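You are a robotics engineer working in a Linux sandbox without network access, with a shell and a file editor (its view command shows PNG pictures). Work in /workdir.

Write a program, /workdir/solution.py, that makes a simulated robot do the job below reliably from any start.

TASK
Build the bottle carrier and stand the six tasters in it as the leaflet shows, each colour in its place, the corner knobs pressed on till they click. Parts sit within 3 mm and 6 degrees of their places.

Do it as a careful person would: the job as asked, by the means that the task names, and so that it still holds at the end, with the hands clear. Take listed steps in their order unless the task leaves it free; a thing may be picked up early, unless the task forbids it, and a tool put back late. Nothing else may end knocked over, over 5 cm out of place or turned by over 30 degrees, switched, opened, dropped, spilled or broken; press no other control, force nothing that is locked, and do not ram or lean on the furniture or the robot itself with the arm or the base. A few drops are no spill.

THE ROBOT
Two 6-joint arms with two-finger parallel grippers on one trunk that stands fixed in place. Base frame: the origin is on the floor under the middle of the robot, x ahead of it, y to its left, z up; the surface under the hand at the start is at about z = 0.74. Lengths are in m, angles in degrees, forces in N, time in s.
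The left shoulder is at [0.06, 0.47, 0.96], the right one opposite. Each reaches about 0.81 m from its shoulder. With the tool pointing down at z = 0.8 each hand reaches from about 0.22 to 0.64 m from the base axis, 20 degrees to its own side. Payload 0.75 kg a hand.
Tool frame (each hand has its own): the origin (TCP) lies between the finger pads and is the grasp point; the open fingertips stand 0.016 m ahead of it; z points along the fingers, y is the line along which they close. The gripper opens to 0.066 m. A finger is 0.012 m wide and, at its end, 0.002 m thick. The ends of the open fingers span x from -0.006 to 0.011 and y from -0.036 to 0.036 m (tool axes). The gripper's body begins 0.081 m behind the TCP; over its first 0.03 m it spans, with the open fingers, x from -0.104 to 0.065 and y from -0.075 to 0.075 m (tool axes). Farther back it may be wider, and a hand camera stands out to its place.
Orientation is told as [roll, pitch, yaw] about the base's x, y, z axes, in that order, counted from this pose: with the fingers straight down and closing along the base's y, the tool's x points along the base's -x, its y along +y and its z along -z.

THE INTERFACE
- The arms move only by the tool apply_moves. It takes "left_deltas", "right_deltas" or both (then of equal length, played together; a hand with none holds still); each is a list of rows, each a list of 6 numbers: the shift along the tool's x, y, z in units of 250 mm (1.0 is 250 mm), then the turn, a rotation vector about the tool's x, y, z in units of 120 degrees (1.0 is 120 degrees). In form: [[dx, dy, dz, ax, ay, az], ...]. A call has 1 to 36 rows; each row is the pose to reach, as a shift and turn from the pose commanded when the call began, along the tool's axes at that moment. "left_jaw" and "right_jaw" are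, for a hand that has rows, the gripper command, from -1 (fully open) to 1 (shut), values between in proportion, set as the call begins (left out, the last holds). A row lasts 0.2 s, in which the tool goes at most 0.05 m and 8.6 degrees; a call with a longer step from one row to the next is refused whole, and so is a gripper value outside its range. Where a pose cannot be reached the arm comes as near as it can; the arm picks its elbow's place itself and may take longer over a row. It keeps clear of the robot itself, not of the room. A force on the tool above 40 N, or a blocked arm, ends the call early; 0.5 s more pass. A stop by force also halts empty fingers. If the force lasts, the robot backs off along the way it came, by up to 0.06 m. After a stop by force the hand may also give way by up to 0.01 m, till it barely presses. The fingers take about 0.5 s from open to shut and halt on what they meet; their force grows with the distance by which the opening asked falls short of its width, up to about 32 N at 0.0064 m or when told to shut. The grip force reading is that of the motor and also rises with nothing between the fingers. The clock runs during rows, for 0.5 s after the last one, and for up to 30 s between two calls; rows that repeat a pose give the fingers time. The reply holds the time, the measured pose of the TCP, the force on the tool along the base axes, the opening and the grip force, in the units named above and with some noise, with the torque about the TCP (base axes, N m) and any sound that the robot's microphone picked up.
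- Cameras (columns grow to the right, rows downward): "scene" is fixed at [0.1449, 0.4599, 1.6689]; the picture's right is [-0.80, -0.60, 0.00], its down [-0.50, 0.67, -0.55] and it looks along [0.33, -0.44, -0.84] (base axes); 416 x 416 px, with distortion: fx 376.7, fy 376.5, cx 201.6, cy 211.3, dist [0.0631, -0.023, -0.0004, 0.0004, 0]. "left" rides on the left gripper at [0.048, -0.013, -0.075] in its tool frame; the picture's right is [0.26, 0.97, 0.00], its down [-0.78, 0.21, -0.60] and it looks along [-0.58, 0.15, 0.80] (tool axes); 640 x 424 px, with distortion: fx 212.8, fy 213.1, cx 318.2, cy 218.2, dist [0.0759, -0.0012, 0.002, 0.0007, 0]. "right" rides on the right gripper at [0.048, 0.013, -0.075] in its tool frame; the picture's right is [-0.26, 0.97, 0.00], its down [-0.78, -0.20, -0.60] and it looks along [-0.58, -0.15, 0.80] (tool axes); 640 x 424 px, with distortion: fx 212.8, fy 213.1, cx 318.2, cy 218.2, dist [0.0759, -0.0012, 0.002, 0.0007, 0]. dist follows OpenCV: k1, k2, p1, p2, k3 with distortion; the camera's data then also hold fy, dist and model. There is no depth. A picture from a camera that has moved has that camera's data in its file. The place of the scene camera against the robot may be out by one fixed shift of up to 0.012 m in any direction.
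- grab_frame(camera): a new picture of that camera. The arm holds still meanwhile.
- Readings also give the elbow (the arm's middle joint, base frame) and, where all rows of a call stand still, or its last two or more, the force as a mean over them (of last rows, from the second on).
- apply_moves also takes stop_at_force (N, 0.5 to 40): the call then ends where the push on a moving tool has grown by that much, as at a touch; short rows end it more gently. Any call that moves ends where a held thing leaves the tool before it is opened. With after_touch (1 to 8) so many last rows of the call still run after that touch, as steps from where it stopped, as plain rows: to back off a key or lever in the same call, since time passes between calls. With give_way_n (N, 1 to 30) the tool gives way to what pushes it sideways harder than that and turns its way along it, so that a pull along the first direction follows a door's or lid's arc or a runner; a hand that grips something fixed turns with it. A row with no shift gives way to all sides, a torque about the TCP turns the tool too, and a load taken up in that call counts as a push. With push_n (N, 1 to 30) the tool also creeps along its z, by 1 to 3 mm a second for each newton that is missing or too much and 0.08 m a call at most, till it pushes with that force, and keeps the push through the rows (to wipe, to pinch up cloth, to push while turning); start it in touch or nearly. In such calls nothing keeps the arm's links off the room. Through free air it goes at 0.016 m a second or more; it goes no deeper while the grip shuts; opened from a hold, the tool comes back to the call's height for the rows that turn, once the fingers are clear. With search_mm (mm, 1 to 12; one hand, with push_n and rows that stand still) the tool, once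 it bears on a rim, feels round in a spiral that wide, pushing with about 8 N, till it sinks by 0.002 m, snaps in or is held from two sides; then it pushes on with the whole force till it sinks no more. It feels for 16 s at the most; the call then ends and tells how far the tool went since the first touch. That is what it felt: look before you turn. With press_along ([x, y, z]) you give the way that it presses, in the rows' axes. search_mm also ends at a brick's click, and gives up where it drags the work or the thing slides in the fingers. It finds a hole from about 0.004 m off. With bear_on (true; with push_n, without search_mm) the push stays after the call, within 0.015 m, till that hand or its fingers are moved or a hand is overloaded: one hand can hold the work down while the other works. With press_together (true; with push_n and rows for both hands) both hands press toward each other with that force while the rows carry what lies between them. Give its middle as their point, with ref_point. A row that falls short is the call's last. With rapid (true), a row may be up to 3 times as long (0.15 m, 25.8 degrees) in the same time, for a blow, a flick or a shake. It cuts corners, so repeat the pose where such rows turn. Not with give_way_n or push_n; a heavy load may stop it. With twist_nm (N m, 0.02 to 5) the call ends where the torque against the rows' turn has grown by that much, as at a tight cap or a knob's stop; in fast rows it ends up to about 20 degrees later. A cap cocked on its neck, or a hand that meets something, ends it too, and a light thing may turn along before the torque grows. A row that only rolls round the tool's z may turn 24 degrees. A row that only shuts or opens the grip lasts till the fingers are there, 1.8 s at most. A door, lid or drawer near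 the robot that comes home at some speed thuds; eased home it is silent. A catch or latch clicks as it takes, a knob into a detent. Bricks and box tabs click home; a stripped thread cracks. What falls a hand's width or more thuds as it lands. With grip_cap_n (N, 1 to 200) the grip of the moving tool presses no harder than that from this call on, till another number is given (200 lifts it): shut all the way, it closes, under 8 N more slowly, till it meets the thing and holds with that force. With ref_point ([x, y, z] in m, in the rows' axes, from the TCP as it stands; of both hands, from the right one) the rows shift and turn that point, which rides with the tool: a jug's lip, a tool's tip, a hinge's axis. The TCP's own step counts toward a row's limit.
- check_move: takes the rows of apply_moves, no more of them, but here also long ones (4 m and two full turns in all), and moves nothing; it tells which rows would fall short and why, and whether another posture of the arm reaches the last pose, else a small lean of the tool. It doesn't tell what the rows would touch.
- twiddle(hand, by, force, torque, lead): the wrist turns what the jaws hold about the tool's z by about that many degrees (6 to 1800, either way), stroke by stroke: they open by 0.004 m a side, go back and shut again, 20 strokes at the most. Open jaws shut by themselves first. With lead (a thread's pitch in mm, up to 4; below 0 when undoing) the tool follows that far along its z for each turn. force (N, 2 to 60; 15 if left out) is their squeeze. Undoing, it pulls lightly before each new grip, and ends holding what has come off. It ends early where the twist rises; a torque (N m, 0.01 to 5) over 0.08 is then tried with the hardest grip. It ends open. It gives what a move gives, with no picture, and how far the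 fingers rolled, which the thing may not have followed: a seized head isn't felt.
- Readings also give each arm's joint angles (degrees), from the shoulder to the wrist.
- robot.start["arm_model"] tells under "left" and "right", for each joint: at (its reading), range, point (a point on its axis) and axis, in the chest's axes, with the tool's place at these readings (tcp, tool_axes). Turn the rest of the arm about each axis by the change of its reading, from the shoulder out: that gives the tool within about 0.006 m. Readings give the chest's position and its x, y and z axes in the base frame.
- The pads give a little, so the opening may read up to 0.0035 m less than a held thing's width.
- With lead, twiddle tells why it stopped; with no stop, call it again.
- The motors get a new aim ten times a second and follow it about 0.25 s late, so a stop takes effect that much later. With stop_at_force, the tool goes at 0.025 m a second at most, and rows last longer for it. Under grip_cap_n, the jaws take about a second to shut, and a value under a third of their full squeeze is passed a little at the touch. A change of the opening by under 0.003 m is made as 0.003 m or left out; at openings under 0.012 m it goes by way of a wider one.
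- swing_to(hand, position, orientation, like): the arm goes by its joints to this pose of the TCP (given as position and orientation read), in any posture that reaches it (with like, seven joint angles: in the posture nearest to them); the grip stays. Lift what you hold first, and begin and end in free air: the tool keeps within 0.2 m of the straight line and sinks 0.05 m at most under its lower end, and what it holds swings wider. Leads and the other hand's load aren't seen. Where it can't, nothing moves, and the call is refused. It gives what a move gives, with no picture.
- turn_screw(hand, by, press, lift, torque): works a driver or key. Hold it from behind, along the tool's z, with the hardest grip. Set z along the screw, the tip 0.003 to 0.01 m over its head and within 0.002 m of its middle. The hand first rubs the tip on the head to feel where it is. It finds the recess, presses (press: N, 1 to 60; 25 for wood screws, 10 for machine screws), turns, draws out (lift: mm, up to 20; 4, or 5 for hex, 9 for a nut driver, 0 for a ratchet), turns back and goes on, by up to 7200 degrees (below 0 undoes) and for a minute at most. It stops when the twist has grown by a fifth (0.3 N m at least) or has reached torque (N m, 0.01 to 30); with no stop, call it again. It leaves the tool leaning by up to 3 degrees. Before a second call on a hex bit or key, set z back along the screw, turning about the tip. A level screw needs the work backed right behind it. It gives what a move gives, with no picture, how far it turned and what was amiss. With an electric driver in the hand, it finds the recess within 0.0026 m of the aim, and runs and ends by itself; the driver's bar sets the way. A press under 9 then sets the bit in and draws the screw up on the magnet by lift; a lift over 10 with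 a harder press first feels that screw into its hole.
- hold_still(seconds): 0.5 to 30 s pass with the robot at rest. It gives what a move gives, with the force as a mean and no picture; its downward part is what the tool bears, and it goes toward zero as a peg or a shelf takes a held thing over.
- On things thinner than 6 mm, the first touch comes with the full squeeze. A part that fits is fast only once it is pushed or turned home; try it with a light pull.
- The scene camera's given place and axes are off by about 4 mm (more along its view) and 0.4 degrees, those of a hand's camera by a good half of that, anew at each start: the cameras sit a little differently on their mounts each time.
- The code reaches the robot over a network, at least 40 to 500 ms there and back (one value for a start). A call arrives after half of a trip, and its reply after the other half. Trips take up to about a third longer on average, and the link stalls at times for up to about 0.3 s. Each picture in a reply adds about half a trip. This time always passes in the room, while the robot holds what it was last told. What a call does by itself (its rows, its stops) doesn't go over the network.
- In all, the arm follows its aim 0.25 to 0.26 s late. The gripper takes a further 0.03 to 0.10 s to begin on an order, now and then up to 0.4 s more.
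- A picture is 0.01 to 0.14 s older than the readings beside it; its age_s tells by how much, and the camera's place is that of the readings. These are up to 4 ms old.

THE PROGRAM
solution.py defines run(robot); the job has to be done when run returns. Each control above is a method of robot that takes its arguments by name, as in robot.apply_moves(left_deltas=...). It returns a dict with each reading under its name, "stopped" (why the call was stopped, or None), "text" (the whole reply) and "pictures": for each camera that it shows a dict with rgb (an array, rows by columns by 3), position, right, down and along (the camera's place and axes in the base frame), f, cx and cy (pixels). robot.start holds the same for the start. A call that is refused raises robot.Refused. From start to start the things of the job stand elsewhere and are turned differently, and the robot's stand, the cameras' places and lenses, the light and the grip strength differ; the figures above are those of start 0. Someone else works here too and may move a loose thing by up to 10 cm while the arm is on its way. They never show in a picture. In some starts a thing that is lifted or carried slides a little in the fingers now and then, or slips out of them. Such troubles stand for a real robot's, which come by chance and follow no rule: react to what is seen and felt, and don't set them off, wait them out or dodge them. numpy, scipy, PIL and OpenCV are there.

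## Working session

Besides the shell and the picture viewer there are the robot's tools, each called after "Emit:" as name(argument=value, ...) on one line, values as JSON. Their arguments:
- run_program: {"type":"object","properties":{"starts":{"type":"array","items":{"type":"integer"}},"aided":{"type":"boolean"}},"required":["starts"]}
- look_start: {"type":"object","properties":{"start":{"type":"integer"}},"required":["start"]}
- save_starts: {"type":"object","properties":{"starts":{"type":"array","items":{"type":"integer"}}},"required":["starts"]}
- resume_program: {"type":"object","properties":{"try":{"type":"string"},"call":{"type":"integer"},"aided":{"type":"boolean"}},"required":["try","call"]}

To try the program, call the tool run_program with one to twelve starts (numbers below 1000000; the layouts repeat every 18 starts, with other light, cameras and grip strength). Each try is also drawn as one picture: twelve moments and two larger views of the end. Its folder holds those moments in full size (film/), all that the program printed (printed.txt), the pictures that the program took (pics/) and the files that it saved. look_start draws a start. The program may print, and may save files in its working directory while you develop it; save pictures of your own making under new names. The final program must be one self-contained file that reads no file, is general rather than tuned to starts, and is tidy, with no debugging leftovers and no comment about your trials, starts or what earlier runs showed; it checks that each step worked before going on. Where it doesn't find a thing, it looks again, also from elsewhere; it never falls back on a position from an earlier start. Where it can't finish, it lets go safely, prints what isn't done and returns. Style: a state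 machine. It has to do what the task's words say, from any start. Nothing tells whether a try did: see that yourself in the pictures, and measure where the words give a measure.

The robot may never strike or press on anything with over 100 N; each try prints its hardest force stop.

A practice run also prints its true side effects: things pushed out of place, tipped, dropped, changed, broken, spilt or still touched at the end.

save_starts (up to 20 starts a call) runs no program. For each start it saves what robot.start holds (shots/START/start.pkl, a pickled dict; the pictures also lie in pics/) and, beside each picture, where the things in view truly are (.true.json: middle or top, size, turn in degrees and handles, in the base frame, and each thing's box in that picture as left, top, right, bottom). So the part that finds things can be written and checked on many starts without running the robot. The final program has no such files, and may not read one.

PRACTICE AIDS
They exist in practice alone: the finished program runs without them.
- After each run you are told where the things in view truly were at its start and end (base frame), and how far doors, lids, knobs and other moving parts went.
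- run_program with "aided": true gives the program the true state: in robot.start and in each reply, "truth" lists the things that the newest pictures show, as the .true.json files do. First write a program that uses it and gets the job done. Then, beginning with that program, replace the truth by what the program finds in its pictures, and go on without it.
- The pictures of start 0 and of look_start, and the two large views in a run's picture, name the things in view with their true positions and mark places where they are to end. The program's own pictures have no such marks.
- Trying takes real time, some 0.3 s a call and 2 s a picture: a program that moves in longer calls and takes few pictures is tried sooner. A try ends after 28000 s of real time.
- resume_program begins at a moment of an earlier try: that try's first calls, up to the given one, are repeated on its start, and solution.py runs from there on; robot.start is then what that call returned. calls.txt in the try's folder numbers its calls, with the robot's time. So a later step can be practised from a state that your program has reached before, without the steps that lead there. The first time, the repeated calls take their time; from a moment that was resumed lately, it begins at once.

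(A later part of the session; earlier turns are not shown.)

```bash
cd /workdir; wc -l dev/src/*.py; cat dev/t_tmp.py
```

```text
   106 dev/src/10_geometry.py
   229 dev/src/20_shapes.py
   220 dev/src/30_vision.py
   283 dev/src/40_arm.py
    70 dev/src/50_calibration.py
   279 dev/src/60_finding.py
   358 dev/src/70_planning.py
   642 dev/src/80_job.py
  2187 total
from util import *
R=Run(40,48,final=False)
J=job_at(R,280,'choose'); S=J.scene
K=[t for t in S.loose if t.shape is KNOB]
for k0,call in ((0,64),(29,136),(58,208)):
    Jk=job_at(R,call,'take_stock'); R.arms['right'].errors=Jk.right.errors; R.final=True
    right=[R[k] for k in range(k0,k0+29) if R.log['shots'][k][0]=='right']
    for t in K:
        f=fit_knob(t.pose[:3,3],right,S.others(t)); views=open_views(right,KNOB,t.pose,S.others(t,S.tray),6)
        print('  ',f.pose[:3,3].round(3),round(f.score,2),round(np.degrees(np.arccos(f.pose[2,2]))),right_side_up(f.pose,views),end=' |')
        if f.pose[2,2]<0: up=f.pose
    print()
J=job_at(R,917,'choose'); S=J.scene
for t in S.things: t.placings=0
K=[t for t in S.loose if t.shape is KNOB][0]; S.set_free(K,up)
for i in range(4):
    t0=time.time(); L=S.next_leg(J.arms); tl=lambda p:round(np.degrees(np.arccos(-(p@L.grip.hold)[2,2])))
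    print(round(time.time()-t0),L.thing.name,L.arm.side,round(L.cost,1),L.start[:3,3].round(3),round(np.degrees(np.arccos(L.start[2,2]))),tl(L.start),'->',L.end[:3,3].round(3),round(np.degrees(np.arccos(np.clip(L.end[2,2],-1,1)))),tl(L.end),L.place)
    if L.place: break
    L.thing.put(L.end if abs(L.end[2,2])<.5 else shift(*L.end[:2,3],S.floor(L.end[:3,3])+.008)@turn(Y,np.pi*(L.end[2,2]<0)))
```

```bash
cd /workdir/dev; cat src/10_geometry.py src/20_shapes.py
```

```text
"""Builds the bottle carrier and stands the six tasters in it.

Everything is found with the hand cameras, by fitting the edges of shape models to the pictures.
The carrier's base serves as the gauge on which each arm learns the errors of its own readings.
Poses are 4 x 4 matrices in the base frame; lengths are in m and angles in rad.
"""
from collections import namedtuple
from copy import copy
from functools import cache, cached_property
from itertools import product

import cv2
import numpy as np
from scipy import ndimage
from scipy.optimize import least_squares
from scipy.spatial.transform import Rotation

MM = 1e-3
DEG = np.pi / 180
TABLE = 0.74
X, Y, Z = 0, 1, 2
UP = np.array([0.0, 0.0, 1.0])
CHANCE = np.random.default_rng(0)


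class Trouble(Exception):
    """A step did not work out."""


# ---------------------------------------------------------------- poses

def frame(rotation=np.eye(3), position=(0, 0, 0)):
    rotation, position = np.asarray(rotation, float), np.asarray(position, float)
    pose = np.zeros(np.broadcast_shapes(rotation.shape[:-2], position.shape[:-1]) + (4, 4))
    pose[..., :3, :3], pose[..., :3, 3], pose[..., 3, 3] = rotation, position, 1
    return pose


def shift(x=0, y=0, z=0):
    return frame(position=np.stack(np.broadcast_arrays(x, y, z), -1))


def turn(axis, angle):
    pose = frame(position=np.zeros(np.shape(angle) + (3,)))
    i, j = (axis + 1) % 3, (axis + 2) % 3
    pose[..., i, i] = pose[..., j, j] = np.cos(angle)
    pose[..., j, i], pose[..., i, j] = np.sin(angle), -np.sin(angle)
    return pose


def inverse(pose):
    back = np.swapaxes(pose[..., :3, :3], -1, -2)
    return frame(back, -(back @ pose[..., :3, 3:])[..., 0])


def carry(pose, points):
    """The points, given in the pose's frame, in the outer frame."""
    return points @ np.swapaxes(pose[..., :3, :3], -1, -2) + pose[..., None, :3, 3]


def motion(vector):
    """The pose for a shift and a rotation vector."""
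    vector = np.array(vector, float)
    return frame(Rotation.from_rotvec(vector[..., 3:]).as_matrix(), vector[..., :3])


def gap(start, end):
    """Shift and rotation vector from one pose to another, in the axes of the first."""
    step = inverse(start) @ end
    return np.concatenate([step[..., :3, 3], Rotation.from_matrix(step[..., :3, :3]).as_rotvec()], -1)


def unit(vector):
    return vector / np.maximum(np.linalg.norm(vector, axis=-1, keepdims=True), 1e-12)


def along(axis, position):
    """A pose at the position whose z is the given axis."""
    axis = unit(np.asarray(axis, float))
    first = unit(np.cross(np.eye(3)[np.abs(axis).argmin()], axis))
    return frame(np.column_stack([first, np.cross(axis, first), axis]), position)


def on_table(x, y, yaw=0):
    return shift(x, y, TABLE) @ turn(Z, yaw)


def heading(pose):
    return np.arctan2(pose[1, 0], pose[0, 0])


def upright(pose):
    return pose[Z, Z] > np.cos(10 * DEG)


def distance(first, second):
    return np.linalg.norm(first[..., :3, 3] - second[..., :3, 3], axis=-1)


def spread(shifts, turns):
    """Six standard deviations from mm and degrees, each given as one number or three."""
    return np.r_[np.broadcast_to(shifts, 3) * MM, np.broadcast_to(turns, 3) * DEG]


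DOWN = turn(Y, np.pi)


# ---------------------------------------------------------------- shapes

class Shape:
    def play(self, points):
        """How far these points of its edges may truly be from where the shape has them."""
        return np.zeros(len(points))


class Boxes(Shape):
    """A solid made of boxes, each given as (x0, x1, y0, y1, z0, z1) in mm."""

    def __init__(self, boxes):
        self.low, self.high = np.sort(np.reshape(boxes, (-1, 3, 2)) * MM).transpose(2, 0, 1)
        self.half = self.high.max(0)
        self.radius = np.linalg.norm(np.maximum(-self.low, self.high), axis=1).max()

    @cached_property
    def edges(self):
        points, tangents = [], []
        for low, high, (a, u, v) in ((l, h, e) for l, h in zip(self.low, self.high)
                                     for e in product(range(3), (0, 1), (0, 1))):
            b, c = (a + 1) % 3, (a + 2) % 3
            count = max(1, round((high[a] - low[a]) / (2.5 * MM)))
            share = np.zeros((count, 3))
            share[:, a], share[:, b], share[:, c] = (np.arange(count) + 0.5) / count, u, v
            line = low + share * (high - low)
            probes = [0.2 * MM * (i * np.eye(3)[b] + j * np.eye(3)[c]) for i in (-1, 1) for j in (-1, 1)]
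            line = line[sum(self.clearance(line + probe) < 0 for probe in probes) == 1]
            points.append(line)
            tangents.append(np.tile(np.eye(3)[a], (len(line), 1)))
        return np.vstack(points), np.vstack(tangents)

    @property
    def skin(self):
        return self.edges[0][::3]

    def outline(self, eye):
        """Points and tangents of the edges that may show from the eye."""
        return self.edges

    def hides(self, points, eye):
        way = eye - points
        way = np.where(np.abs(way) < 1e-9, 1e-9, way)[:, None]
        first = (self.low + 0.05 * MM - points[:, None]) / way
        last = (self.high - 0.05 * MM - points[:, None]) / way
        enter, leave = np.minimum(first, last).max(2), np.maximum(first, last).min(2)
        return ((enter < leave) & (leave > 0) & (enter < 1)).any(1)

    def clearance(self, points):
        nearest = np.inf
        for low, high in zip(self.low, self.high):
            out = np.maximum(low - points, points - high)
            nearest = np.minimum(nearest, np.linalg.norm(np.maximum(out, 0), axis=-1) + np.minimum(out.max(-1), 0))
        return nearest


class Lathe(Shape):
    """A solid turned about z, given as (radius, z, whether that ring shows as a line) in mm, bottom first."""

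    def __init__(self, rings):
        radii, heights, lines = np.transpose(rings)
        self.radii, self.heights, self.lines = radii * MM, heights * MM, lines > 0
        self.half = np.array([self.radii.max(), self.radii.max(), self.heights[-1]])
        self.radius = np.hypot(self.radii, self.heights).max()

    @cached_property
    def plain(self):
        """The same solid, showing its silhouette only."""
        return Lathe(np.transpose([self.radii / MM, self.heights / MM, 0 * self.radii]))

    @cached_property
    def skin(self):
        angle, z = np.meshgrid(np.arange(12) * 30 * DEG, np.linspace(-self.half[Z], self.half[Z], 9))
        r = np.interp(z, self.heights, self.radii)
        return np.stack([r * np.cos(angle), r * np.sin(angle), z], -1).reshape(-1, 3)

    def outline(self, eye):
        """Points and tangents of the silhouette and of the rings that may show from the eye."""
        r, z = self.radii, self.heights
        dr, dz = np.diff(r), np.diff(z)
        bearing, away = np.arctan2(eye[1], eye[0]), np.hypot(eye[0], eye[1]) + 1e-9
        limit = (r[:-1] + dr * (eye[2] - z[:-1]) / dz) / away
        points, tangents = [], []
        for i in np.flatnonzero(np.abs(limit) < 1):
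            count = max(1, round(np.hypot(dr[i], dz[i]) / (2 * MM)))
            for angle in bearing + np.arccos(limit[i]) * np.array([-1, 1]):
                out = np.array([np.cos(angle), np.sin(angle), 0])
                step = dr[i] * out + dz[i] * UP
                points.append(r[i] * out + z[i] * UP + np.outer((np.arange(count) + 0.5) / count, step))
                tangents.append(np.tile(unit(step), (count, 1)))
        limit = np.r_[2 * np.sign(eye[2] - z[0]), limit, 2 * np.sign(z[-1] - eye[2])]
        for i in range(len(r)):
            angle = np.linspace(0, 2 * np.pi, round(np.pi * r[i] / MM), endpoint=False)
            if not self.lines[i]:
                facing = np.cos(angle - bearing)
                angle = angle[(facing > limit[i]) != (facing > limit[i + 1])]
            out = np.column_stack([np.cos(angle), np.sin(angle), 0 * angle])
            points.append(r[i] * out + z[i] * UP)
            tangents.append(np.cross(UP, out))
        return np.vstack(points), np.vstack(tangents)

    def hides(self, points, eye):
        way = unit(eye - points)
        middle = -(points * way).sum(1, keepdims=True)
        steps = np.maximum(middle + np.linspace(-self.radius, self.radius, 48), 0)
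        return (self.clearance(points[:, None] + steps[..., None] * way[:, None]) < -0.15 * MM).any(1)

    def clearance(self, points):
        z = points[..., 2]
        side = np.hypot(points[..., 0], points[..., 1]) - np.interp(z, self.heights, self.radii)
        end = np.maximum(self.heights[0] - z, z - self.heights[-1])
        return np.hypot(np.maximum(side, 0), np.maximum(end, 0)) + np.minimum(np.maximum(side, end), 0)


class Group(Shape):
    """Several shapes that move as one, each given with its pose; the others sit loosely in the first."""

    def __init__(self, members):
        self.members = members
        self.skin = np.vstack([carry(pose, shape.skin) for shape, pose in members])

    def outline(self, eye):
        parts = [(shape.outline(carry(inverse(pose), eye[None])[0]), pose) for shape, pose in self.members]
        return (np.vstack([carry(pose, points) for (points, _), pose in parts]),
                np.vstack([tangents @ pose[:3, :3].T for (_, tangents), pose in parts]))

    def hides(self, points, eye):
        return hidden(points, eye, self.members)

    def play(self, points):
        shape, pose = self.members[0]
        return np.where(shape.clearance(carry(inverse(pose), points)) > 0.15 * MM, 0.8 * MM, 0)


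def hidden(points, eye, solids):
    """Which of the points one of the solids, each given with its pose, hides from the eye."""
    covered = np.zeros(len(points), bool)
    for shape, pose in solids:
        local, origin = carry(inverse(pose), points), carry(inverse(pose), eye[None])[0]
        passing = np.linalg.norm(np.cross(unit(local - origin), origin), axis=1) < shape.radius
        covered[passing] |= shape.hides(local[passing], origin)
    return covered


class Wires(Shape):
    """Straight edges, each given by its two ends."""

    def __init__(self, ends):
        self.edges = (np.vstack([np.linspace(a, b, 24) for a, b in ends]),
                      np.repeat(unit(ends[:, 1] - ends[:, 0]), 24, axis=0))

    def outline(self, eye):
        return self.edges

    def hides(self, points, eye):
        return np.zeros(len(points), bool)


def mirrored(*boxes):
    """The boxes in all four quadrants."""
    return [(i * x0, i * x1, j * y0, j * y1, z0, z1)
            for x0, x1, y0, y1, z0, z1 in boxes for i in (-1, 1) for j in (-1, 1)]


def plank(length, thickness, height):
    return -length / 2, length / 2, -thickness / 2, thickness / 2, -height / 2, height / 2


# The origins of base, tray and rack lie on the table under their middles; the parts have theirs in their middle.
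FLOOR, POST_TOP = 13.7 * MM, 74 * MM
BASE = Boxes([(-93, 93, -66.5, 66.5, 0, 13.5)] + mirrored(
    (76.35, 90.7, 49.8, 64.2, 13.5, 74), (70.8, 76.35, 57.9, 64.2, 13.5, 74),
    (84.4, 90.7, 44.2, 49.8, 13.5, 74), (70.8, 77, 44.2, 50.5, 13.5, 74), (68, 76.5, 2.2, 6.6, 13.5, 27)))
POSTS = shift(*np.array(list(product((-80.7, 80.7), (-54.2, 54.2)))).T * MM)
PEG = Lathe([(4, 0, 1), (4, 10, 1)])
SLAT = Boxes([plank(151, 6, 30)])
END_BOARD = Boxes([plank(98, 6, 60)])
LONG_DIVIDER = Boxes([(-76.5, 76.5, -2, 2, -22, 0), (-76.5, -29, -2, 2, 0, 22), (-23.5, 23.5, -2, 2, 0, 22),
                      (29, 76.5, -2, 2, 0, 22)])
SHORT_DIVIDER = Boxes([(-50, 50, -2, 2, 0, 22), (-50, -2.7, -2, 2, -22, 0), (2.7, 50, -2, 2, -22, 0)])
KNOB = Lathe([(4.1, -8.02, 1), (13.8, -8, 1), (13.8, 4, 0), (10.4, 8, 1)])
BOTTLE = Lathe([(20, -48, 1), (22, -45, 0), (22, -22, 1), (22, 11, 1), (21, 17, 0), (18, 25, 0), (12.5, 33.4, 0),
                (13.3, 33.5, 1), (13.3, 48, 1)])
TRAY = Boxes([(-124.5, 124.5, -119.5, 119.5, 0, 10)])
RACK = Boxes([(-95, 95, -164, 164, 0, 10)])
SHAPES = {"slat": SLAT, "long divider": LONG_DIVIDER, "short divider": SHORT_DIVIDER, "end board": END_BOARD,
          "knob": KNOB, "red bottle": BOTTLE, "yellow bottle": BOTTLE, "green bottle": BOTTLE,
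          "base": BASE, "tray": TRAY, "rack": RACK}
BOARDS = SLAT, END_BOARD, LONG_DIVIDER, SHORT_DIVIDER
RACKED = [(name, shift(y=36 * MM * (place - 4), z=RACK.half[Z] + SHAPES[name].half[Z])) for place, name in enumerate(
    4 * ["slat"] + ["long divider"] + 2 * ["short divider"] + 2 * ["end board"])]

# Finger corners as (x, y beyond half the opening, z) in the tool frame; each group is convex.
FINGER = [np.array(corners) * MM for corners in (
    [(x, y, 15.5) for x in (0.8, 8.7) for y in (0.2, 2.3)]
    + [(x, y, z) for x, z in ((-26, -50), (-26, -55), (20, -42)) for y in (6, 25)],
    [(x, y, z) for x, z in ((20, -40), (26, -43), (28, -48), (27, -54), (22, -60), (-20, -55)) for y in (6, 25.5)],
    [(x, y, z) for x, z in ((22, -58), (28, -73), (28, -80), (-20, -80), (-20, -55)) for y in (7, 25)])]
FINGER_EDGES = np.array([[(9.28, 3.36, 14), (15.91, 16.6, -18)], [(-2.14, 0.21, 13.5), (-23.07, 6, -45)]]) * MM
# The middle of the pads, where a thing is held.
PAD = shift(4.3 * MM, 0, 9 * MM)


def hand_bulk(opening):
    """The hand as a solid that hides things from another camera."""
    half = opening / 2 / MM
    fingers = ((-8, 12, 9, -2, 17), (-21, 19, 19, -22, -2), (-32, 32, 29, -67, -22))
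    return Boxes([(back, front, -half - thick, half + thick, top, tip) for back, front, thick, top, tip in fingers]
                 + [(-43, 64, -82, 82, -115, -67), (-125, -43, -29, 29, -175, -80)])


def shell(back, front, half_width, heights):
    """Points on the underside and the walls of a block, too close together for a bottle's cap to pass between."""
    xs, ys = (np.linspace(a, b, int((b - a) / 21) + 2) for a, b in ((back, front), (-half_width, half_width)))
    return [(x, y, z) for x, y, z in product(xs, ys, heights)
            if z == heights[0] or x in (back, front) or abs(y) == half_width]


@cache
def hand_points(opening):
    """Points all over the hand, in the tool frame."""
    sections = ((15.5, 0.8, 8.7, 2.3), (8, -3, 9.5, 5), (0, -6, 10, 8), (-10, -13, 14, 13), (-20, -19, 17, 18),
                (-32, -23, 21, 23), (-44, -27, 27, 28), (-58, -31, 31, 28))
    fingers = [(x, side * (opening / 2 / MM + y), z) for z, back, front, thick in sections for side in (-1, 1)
               for x in np.linspace(back, front, 3) for y in (thick / 4, thick)]
    rail, camera = shell(-43, 39, 82, (-67, -92, -115)), shell(44, 64, 38, (-68, -92, -115))
    motor, wrist = shell(-125, -63, 29, (-90, -118, -146, -175)), shell(-30, 30, 30, (-145, -175, -205, -235))
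    return np.array(fingers + rail + camera + motor + wrist) * MM
```

```bash
cd /workdir/dev; cat src/70_planning.py
```

```text
# ---------------------------------------------------------------- what is where, and how to handle it

Grip = namedtuple("Grip", "hold width cost")
Hold = namedtuple("Hold", "cost tool")
Leg = namedtuple("Leg", "cost thing arm grip start end place")
Fitting = namedtuple("Fitting", "rim lift tolerance proud drop")
Place = namedtuple("Place", "step name x y z yaw")
DRAG_OPENING = 0.044
ELBOW_ROOM = Lathe([(100, -100, 0), (100, 100, 0)])
# What goes where on the base's floor (mm and degrees), by the steps of the leaflet.
PLACES = ([Place(2, "end board", x, 0, 30, 90) for x in (-80.7, 80.7)]
          + [Place(step, "slat", 0, y, z, 0) for step, z in ((3, 15), (4, 45)) for y in (54.2, -54.2)]
          + [Place(5, "long divider", 0, 0, 22, 0)]
          + [Place(6, "short divider", x, 0, 22, 90) for x in (-26.25, 26.25)]
          + [Place(7, "knob", x, y, 68.5, 0) for x in (-83.5, 83.5) for y in (57, -57)]
          + [Place(step, f"{colour} bottle", side * x, side * 26.25, 48, 0) for step, side in ((8, 1), (9, -1))
             for x, colour in ((-52.5, "red"), (0, "yellow"), (52.5, "green"))])


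def seat_of(place):
    return shift(place.x * MM, place.y * MM, FLOOR + place.z * MM) @ turn(Z, place.yaw * DEG)


class Thing:
    """Something on the table; seat is its pose on its bearer, the rack or the base, if it has one.

    A board's slot is the seat that it first had in the rack.
    """

    def __init__(self, name, pose, bearer=None):
        self.name, self.shape = name, SHAPES[name]
        self.bearer, self.seat, self.slot, self.place, self.placings = bearer, pose, pose, None, 0

    @property
    def pose(self):
        return self.bearer.pose @ self.seat if self.bearer else self.seat

    def put(self, pose, bearer=None, place=None):
        self.bearer, self.seat, self.place = bearer, inverse(bearer.pose) @ pose if bearer else pose, place


def fitting_of(shape):
    """At what height a thing meets its place, from how far above that it is aimed and how well,
    how far it stays above its seat unless it is pressed, and from how far above its seat it may be let go."""
    if shape is KNOB:
        return Fitting(POST_TOP + PEG.half[Z], 6 * MM, spread((0.5, 0.5, 99), (2, 2, 99)), 2 * MM, 4.5 * MM)
    if shape is BOTTLE:
        return Fitting(POST_TOP, 15 * MM, spread((0.7, 0.7, 99), (1.5, 1.5, 99)), 0, 4 * MM)
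    return Fitting(POST_TOP, 14 * MM, spread((0.45, 0.5, 99), (1.5, 1, 0.5 * MM / shape.half[X] / DEG)), 0, 2.5 * MM)


def grip_at(x, z, tilt, width, cost):
    """The pads at this point of a thing, closing along its y; x, z and width in mm, tilt in degrees."""
    return Grip(shift(x * MM, 0, z * MM) @ turn(Y, tilt * DEG) @ DOWN @ inverse(PAD), width * MM, cost)


def grips_of(shape):
    if shape is KNOB:
        return ([grip_at(0, 1.5, tilt, 28, 0) for tilt in range(-120, 121, 8)]
                + [grip_at(0, -2.5, tilt, 28, 0) for tilt in (*range(124, 148, 4), *range(-124, -148, -4))])
    if shape is BOTTLE:
        return ([grip_at(0, 41.5, tilt, 26.6, 0) for tilt in range(-56, 57, 8)]
                + [grip_at(0, 4, side * tilt, 44, 0) for tilt in range(48, 130, 9) for side in (-1, 1)])
    # Long boards are held off their middle, so that the camera sees one end, clear of any slot and above the rack's blocks.
    nearest, depth = {SLAT: (22, 13.5), LONG_DIVIDER: (37, 13.5)}.get(shape, (1, 13.5))
    return [grip_at(-nearest - more, shape.half[Z] / MM - depth, tilt, 2 * shape.half[Y] / MM,
                    (tilt / 12) ** 2 + (more / 20) ** 2) for more in (0, 10, 18) for tilt in (0, -6, 6, -12, 12, -20, 20)]


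def levelled(pose):
    """A round thing's pose, turned about its axis so that its y is level."""
    axis = pose[:3, 2]
    return frame(position=pose[:3, 3]) @ turn(Z, np.arctan2(axis[Y], axis[X])) @ turn(Y, np.arccos(min(axis[Z], 1)))


def stances(shape, pose, leaning):
    """Poses in which the thing may be taken to be when it is gripped, and what each costs.

    With leaning, a board may be pushed over a little in the rack, and a knob may be let go aslant to drop flat.
    """
    if shape in BOARDS:
        leans = span(12 * DEG * leaning, 2 * DEG)
        poses = pose @ shift(z=-shape.half[Z]) @ turn(X, leans) @ shift(z=shape.half[Z])
        return np.vstack([poses, poses @ turn(Z, np.pi)]), np.tile((leans / (3 * DEG)) ** 2, 2)
    if upright(pose) or upright(pose @ DOWN):
        leans = np.repeat(span(30 * DEG * leaning, 30 * DEG), 24)
        yaws = np.arange(len(leans)) * 15 * DEG
        rise = shape.half[X] * np.abs(np.sin(leans)) + shape.half[Z] * (np.cos(leans) - 1)
        turned = turn(Z, yaws) @ turn(Y, leans + np.pi * (pose[Z, Z] < 0))
        return frame(position=pose[:3, 3]) @ shift(z=rise) @ turned, 3.0 * (leans != 0)
    angles = span(20 * DEG, 10 * DEG)
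    return levelled(pose) @ turn(Z, np.r_[angles, angles + np.pi]), np.tile((angles / (10 * DEG)) ** 2, 2)


def opening_for(grip):
    return grip.width + 13 * MM


class Scene:
    """The things on the table, and the room they leave to the hands."""

    def __init__(self):
        self.base, self.rack, self.tray = self.things = [Thing(name, None) for name in ("base", "rack", "tray")]
        self.things += [Thing(name, seat, self.rack) for name, seat in RACKED]
        self.outline, self.failed = None, []

    def others(self, *but):
        return [(thing.shape, thing.pose) for thing in self.things if thing not in but]

    def set_free(self, thing, pose):
        """The thing stands by itself near the pose, at the height at which it touches what is under it."""
        height = hover(thing.shape, pose, [(slab.shape, slab.pose) for slab in self.things[:3]])
        thing.put(shift(z=-height) @ pose if abs(height) < 8 * MM else pose)

    def load_of(self, bearer):
        return [thing for thing in self.things if thing.bearer is bearer]

    def laden(self, bearer, but=None):
        """The bearer with what is on it, as one shape."""
        load = [(thing.shape, thing.seat) for thing in self.load_of(bearer) if thing is not but]
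        return Group([(bearer.shape, np.eye(4)), *load])

    @property
    def loose(self):
        """The parts that are not in their places."""
        return [thing for thing in self.things[3:] if not thing.place]

    @property
    def vacant(self):
        return [place for place in PLACES if all(thing.place != place for thing in self.things)]

    def lacking(self, shape):
        """How many parts of this shape aren't known to be anywhere."""
        return sum(SHAPES[place.name] is shape for place in PLACES) - sum(thing.shape is shape for thing in self.things)

    @staticmethod
    def clearance(points, solids, most=0.03):
        flat = points.reshape(-1, 3)
        nearest = np.full(len(flat), most)
        low = np.flatnonzero(flat[:, Z] < OVERHEAD)
        for shape, pose in solids:
            near = low[np.linalg.norm(flat[low] - pose[:3, 3], axis=1) < shape.radius + most]
            nearest[near] = np.minimum(nearest[near], shape.clearance(carry(inverse(pose), flat[near])))
        return nearest.reshape(points.shape[:-1])

    def room(self, points, solids, farthest):
        """How far the points keep from the solids, the table, the robot, the leaflet and the things beyond the rack."""
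        height = points[..., Z] - TABLE
        leaflet = max(0.63, farthest + 0.015) + 0.55 * height - points[..., X]
        aside = self.rack.pose[:3, X] * np.sign(self.rack.pose[Y, X])
        beyond = np.maximum(height - 0.12, RACK.half[X] + 0.015 - (points - self.rack.pose[:3, 3]) @ aside)
        robot = points[..., X] - 0.17 + np.maximum(height - 0.27, 0)
        return np.minimum.reduce([self.clearance(points, solids), height, robot, leaflet, beyond]).min(-1)

    def holds(self, arm, thing, pose, grips, place, leaning):
        """For each grip, the best way to have the thing in it at the pose, with a straight way up out of its place."""
        fitting = fitting_of(thing.shape)
        straight = fitting.rim + fitting.lift + thing.shape.half[Z] + TABLE - pose[Z, 3] if place else 0.015
        poses, costs = stances(thing.shape, pose, leaning)
        solids, farthest = self.others(thing), carry(pose, thing.shape.skin)[:, X].max()
        holds = []
        for grip in grips:
            tools = poses @ grip.hold
            leeway = np.minimum(arm.leeway(tools), arm.leeway(shift(z=straight) @ tools))
            able = np.flatnonzero((leeway > 0) & (tools[:, Z, Z] < -np.cos((42 if place else 93) * DEG)))
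            if not len(able):
                holds.append(Hold(np.inf, None))
                continue
            hand = hand_points(opening_for(grip))
            lifted = arm.raised(tools[able], np.array([[0], [0.008], [0.022], [0.04], [0.07]]))
            room = self.room(carry(lifted, hand), solids, farthest)
            room[0] = np.minimum(room[0], self.clearance(carry(lifted[0], hand), [(thing.shape, pose)]).min(-1))
            tilt, tight = np.arccos(np.minimum(-tools[able, 2, 2], 1)), room[1:].min(0)
            cost = (costs[able] + (tilt / ((22 if place else 35) * DEG)) ** 2
                    + 3 * np.maximum(1 - leeway[able] / (10 * DEG), 0) ** 2
                    + 4 * np.maximum(1 - tight / (9 * MM), 0) ** 2)
            for tool in self.failed:
                cost += 6 * (np.abs(gap(tool, tools[able]) / spread(15, 20)).max(1) < 1)
            cost[(room[0] < 0.5 * MM) | (tight < 1.5 * MM)] = np.inf
            holds.append(Hold(cost.min(), tools[able[cost.argmin()]]))
        return holds

    def lookout(self, arm, pose, hands):
        """A tool pose from which the arm sees a thing's side, clear of the other hand, given as solids; or None."""
        yaws, leans, aways = (grid.ravel() for grid in np.meshgrid(
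            np.arange(0, 360, 10) * DEG, np.arange(36, 70, 6) * DEG, np.arange(0.13, 0.24, 0.02)))
        poses = shift(*pose[:2, 3], TABLE + POST_TOP) @ turn(Z, yaws) @ turn(Y, -leans) @ DOWN @ shift(z=-aways)
        leeway = arm.leeway(poses)
        cost = ((2.2 * np.cos(yaws - heading(pose))) ** 2 + ((leans - 48 * DEG) / (15 * DEG)) ** 2
                + (aways - 0.13) / 0.03 + np.maximum(1 - leeway / (15 * DEG), 0) ** 2)
        hand = hand_points(OPEN)
        for index in np.argsort(cost):
            points = carry(poses[index], hand)
            if leeway[index] > 3 * DEG and points[:, Z].min() > OVERHEAD - 0.01 and self.room(points, [], 0) > 0.01:
                swept = carry(arm.tool(arm.way_to(poses[index])), hand)
                if min(shape.clearance(carry(inverse(tool), swept)).min() for shape, tool in hands) > 0.035:
                    return poses[index]
        return None

    def floor(self, point, margin=0.03):
        """The height of what a thing would stand on there, or None where that isn't level all round."""
        within = (TRAY.half - np.abs(carry(inverse(self.tray.pose), point[None])[0]))[:2].min()
        if within > margin:
            return TABLE + TRAY.half[Z]
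        return TABLE if within < -margin and inside(self.outline, point) > margin + 0.01 else None

    def rests(self, thing, near=None, keep_off=()):
        """Poses, well apart and near a point, in which the thing can be set down with room about it.

        A lying bottle may have to be laid down elsewhere before it can be stood up,
        and a knob that lies upside down has to be stood on its rim on the way.
        """
        shape, solids = thing.shape, self.others(thing, self.tray) + list(keep_off)
        near = near or ((0.45, 0.2) if shape in BOARDS else (0.35, -0.05))
        grid = table_grid(0.015, 0.025, 0.3).reshape(-1, 3)
        room = np.minimum(self.clearance(grid, solids, 0.08), 0.65 - grid[:, X])
        merit = np.where(room > 0.035, room - 0.15 * np.linalg.norm(grid[:, :2] - near, axis=1), -np.inf)
        spots = []
        for point in grid[np.argsort(-merit)[:np.isfinite(merit).sum()]]:
            if all(np.linalg.norm(point - spot) > 0.05 for spot in spots) and self.floor(point):
                spots.append(point)
        spots = [shift(x, y, self.floor(np.array([x, y, z]))) for x, y, z in spots[:16]]
        if shape in BOARDS:
            poses, turned = [], product(spots[:8], turn(Z, np.arange(6) * 30 * DEG) @ shift(z=shape.half[Z]))
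        else:
            poses = [spot @ shift(z=shape.half[Z]) for spot in spots]
            lying = turn(Z, np.arange(8) * 45 * DEG) @ shift(z=shape.half[X]) @ turn(Y, np.pi / 2)
            overturned = thing.pose[Z, Z] < (0.9 if shape is BOTTLE else -0.3)
            turned = product(spots[:6], lying) if overturned else ()
            poses += [pose @ DOWN for pose in poses[:5] if overturned and shape is KNOB]
        for spot, stance in turned:
            points = carry(spot @ stance, shape.skin)
            feet = points[points[:, Z] < spot[Z, 3] + 0.8 * MM]
            if (self.clearance(points, solids).min() > 0.015 and points[:, X].max() < 0.63
                    and all(self.floor(foot, 0.012) == spot[Z, 3] for foot in feet)
                    and self.clearance(points + MM * UP, [(TRAY, self.tray.pose)]).min() > 0):
                poses.append(spot @ stance)
        return poses

    def stand(self, arm, board, grip):
        """The tool's pose at which the board, in this grip, stands on the table or else in its slot; or None."""
        holds = [self.holds(arm, board, pose, [grip], None, False)[0] for pose in self.rests(board)]
        holds = [hold for hold in holds if hold.cost < 3]
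        holds = holds or self.holds(arm, board, self.rack.pose @ board.slot, [grip], None, True)
        best = min(holds, key=lambda hold: hold.cost)
        return best.tool if np.isfinite(best.cost) else None

    def route(self, arms, thing, goals, rests=(), held=None):
        """The first leg of the cheapest way to one of the goals, through rests if need be; None if there is none.

        Each goal is a pose with the place that it fills, if any; held is the grip in which the first arm has the thing.
        """
        grips = [held] * bool(held) + grips_of(thing.shape)
        stops = [(pose, None) for pose in (thing.pose, *rests)] + goals
        leaning = [thing.bearer is self.rack] + [thing.shape is KNOB and not place for _, place in stops[1:]]
        holds = [[self.holds(arm, thing, pose, grips, place, lean) for arm in arms]
                 for (pose, place), lean in zip(stops, leaning)]
        costs = np.array([[[hold.cost for hold in row] for row in rows] for rows in holds])
        if held:
            costs[0], costs[0, 0, 0], holds[0][0][0] = np.inf, 0, Hold(0, arms[0].tool())
        legs = costs[:, None] + costs[None] + [grip.cost for grip in grips] + 2.5
        if thing.shape is BOTTLE:
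            lying = np.array([not upright(pose) for pose, _ in stops])
            by_cap = np.array([grip.width < 0.03 for grip in grips])
            legs += 8 * (lying[:, None] | lying)[:, :, None, None] * by_cap
        to_go = np.where(np.arange(len(stops)) > len(rests), 0, np.inf)
        for _ in range(3):
            to_go = np.minimum(to_go, (legs.min((2, 3)) + to_go).min(1))
        totals = legs[0, 1:] + to_go[1:, None, None]
        if np.isinf(totals.min(initial=np.inf)):
            return None
        end, arm, grip = np.unravel_index(totals.argmin(), totals.shape)
        start, finish = (holds[i][arm][grip].tool @ inverse(grips[grip].hold) for i in (0, end + 1))
        return Leg(totals.min(), thing, arms[arm], grips[grip], start, finish, stops[end + 1][1])

    def way_aside(self, arms, things, keep_off):
        """A leg that takes the first of the things that can be moved away from the given solids."""
        for thing in things:
            leg = self.route(arms, thing, [(pose, None) for pose in self.rests(thing, (0.45, -0.4), keep_off)])
            if leg:
                return leg
        return None

    def goals_for(self, thing):
        """Where the thing may go in the leaflet's present step."""
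        goals = [(self.base.pose @ seat_of(place), place) for place in self.vacant
                 if place.step == self.vacant[0].step and place.name == thing.name]
        return [(pose, place) for pose, place in goals
                if all(other is thing or distance(other.pose, pose) > 0.02 for other in self.loose)]

    def next_leg(self, arms):
        """The easiest move toward a place of the leaflet's present step, or one that makes room for such a move."""
        wanted = [thing for thing in self.loose if self.goals_for(thing)]
        wanted = [thing for thing in wanted if thing.bearer is self.base] or wanted
        if not wanted:
            raise Trouble(f"no {self.vacant[0].name} shows")
        for staged, most in ((False, np.inf if wanted[0].shape in BOARDS else 6), (True, np.inf)):
            legs = [self.route(arms, thing, self.goals_for(thing), self.rests(thing) if staged else ())
                    for thing in wanted]
            legs = [leg for leg in legs if leg and leg.cost < most]
            if legs:
                return min(legs, key=lambda leg: leg.cost)
        for thing in wanted:
            near = [other for other in self.loose
                    if other is not thing and other.shape not in BOARDS and distance(other.pose, thing.pose) < 0.13]
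            leg = self.way_aside(arms, sorted(near, key=lambda other: distance(other.pose, thing.pose)),
                                 [(ELBOW_ROOM, frame(position=other.pose[:3, 3])) for other in wanted])
            if leg:
                return leg
        raise Trouble(f"there is no way to bring a {self.vacant[0].name} to its place")

    def base_path(self, left, right):
        """Poses along which to draw the base to where both arms can work on it, and the things in its way."""
        here = np.array([*self.base.pose[:2, 3], heading(self.base.pose)])
        goals = np.array([here, *product(np.arange(0.3, 0.56, 0.01), np.arange(-0.1, 0.3, 0.01),
                                         here[2] + span(90 * DEG, 7.5 * DEG))])
        poses = on_table(*goals.T)[:, None]
        hands = poses @ shift(*np.array([(-80.7, 0), (80.7, 0), (0, -54.2), (0, 54.2)]).T * MM, 0.136) @ DOWN
        posts = (poses @ POSTS)[..., :3, 3]
        way = np.linalg.norm((goals - here) * [1, 1, 0.15], axis=1)
        cost = (np.maximum(np.linalg.norm(left.stretch(hands), axis=-1).max(1) - REACH + 0.012, 0) / 0.003
                + np.maximum(np.linalg.norm(posts - right.shoulder, axis=-1).max(1) - 0.6, 0) / 0.025
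                + np.maximum(0.022 - inside(self.outline, posts).min(1), 0) / 0.001 + way / 0.15 + 1.5 * (way > 0))
        rim = BASE.skin[BASE.skin[:, Z] < 0.1 * MM][::2] + 5 * MM * UP
        slabs = [(RACK, self.rack.pose), (TRAY, self.tray.pose)]
        loose = [thing for thing in self.loose if not thing.bearer]
        least = min(0.004, self.clearance(carry(self.base.pose, rim), slabs).min() - MM)
        best = np.inf, self.base.pose[None], []
        for index in np.argsort(cost):
            if cost[index] > best[0]:
                break
            path = on_table(*np.linspace(here, goals[index], 13).T)
            points = carry(path, rim)
            fixed = self.clearance(points, slabs).min(-1)
            total = cost[index] + max(0.012 - fixed[-1], 0) / 0.002
            if fixed.min() > least and total < best[0]:
                rooms = [self.clearance(points + 0.01 * UP, [(thing.shape, thing.pose)]).min(-1) for thing in loose]
                blocking = [thing for thing, room in zip(loose, rooms) if room[-1] < 0.028 or room.min() < 0.004]
                if total + 4 * len(blocking) < best[0]:
                    best = total + 4 * len(blocking), path if index else path[:1], blocking
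        return best[1:]

    def drag_hold(self, arms, path):
        """The arm, and its tool's pose on the base, that are best for drawing the base along the path by a post."""
        grips = np.array([post @ turn(Z, quarter * np.pi / 2) @ grip_at(0, 58, tilt, 20, 0).hold
                          for post, quarter, tilt in product(POSTS, range(4), range(-40, 41, 10))])
        tools = path[:, None] @ grips
        tools = np.vstack([tools, shift(z=0.035) @ tools[[0, -1]]])
        room = self.room(carry(tools, hand_points(DRAG_OPENING)), self.others(self.base), 0.6).min(0)
        cost = (np.arccos(np.minimum(-grips[:, 2, 2], 1)) / (25 * DEG)) ** 2 + np.where(room < 4 * MM, np.inf, 0)
        leeway = np.array([arm.leeway(tools).min(0) for arm in arms])
        cost = np.where(leeway > 0, cost + np.maximum(1 - leeway / (12 * DEG), 0) ** 2, np.inf)
        if np.isinf(cost.min()):
            raise Trouble("no hand can take the base by a post")
        arm, grip = np.unravel_index(cost.argmin(), cost.shape)
        return arms[arm], grips[grip]
```

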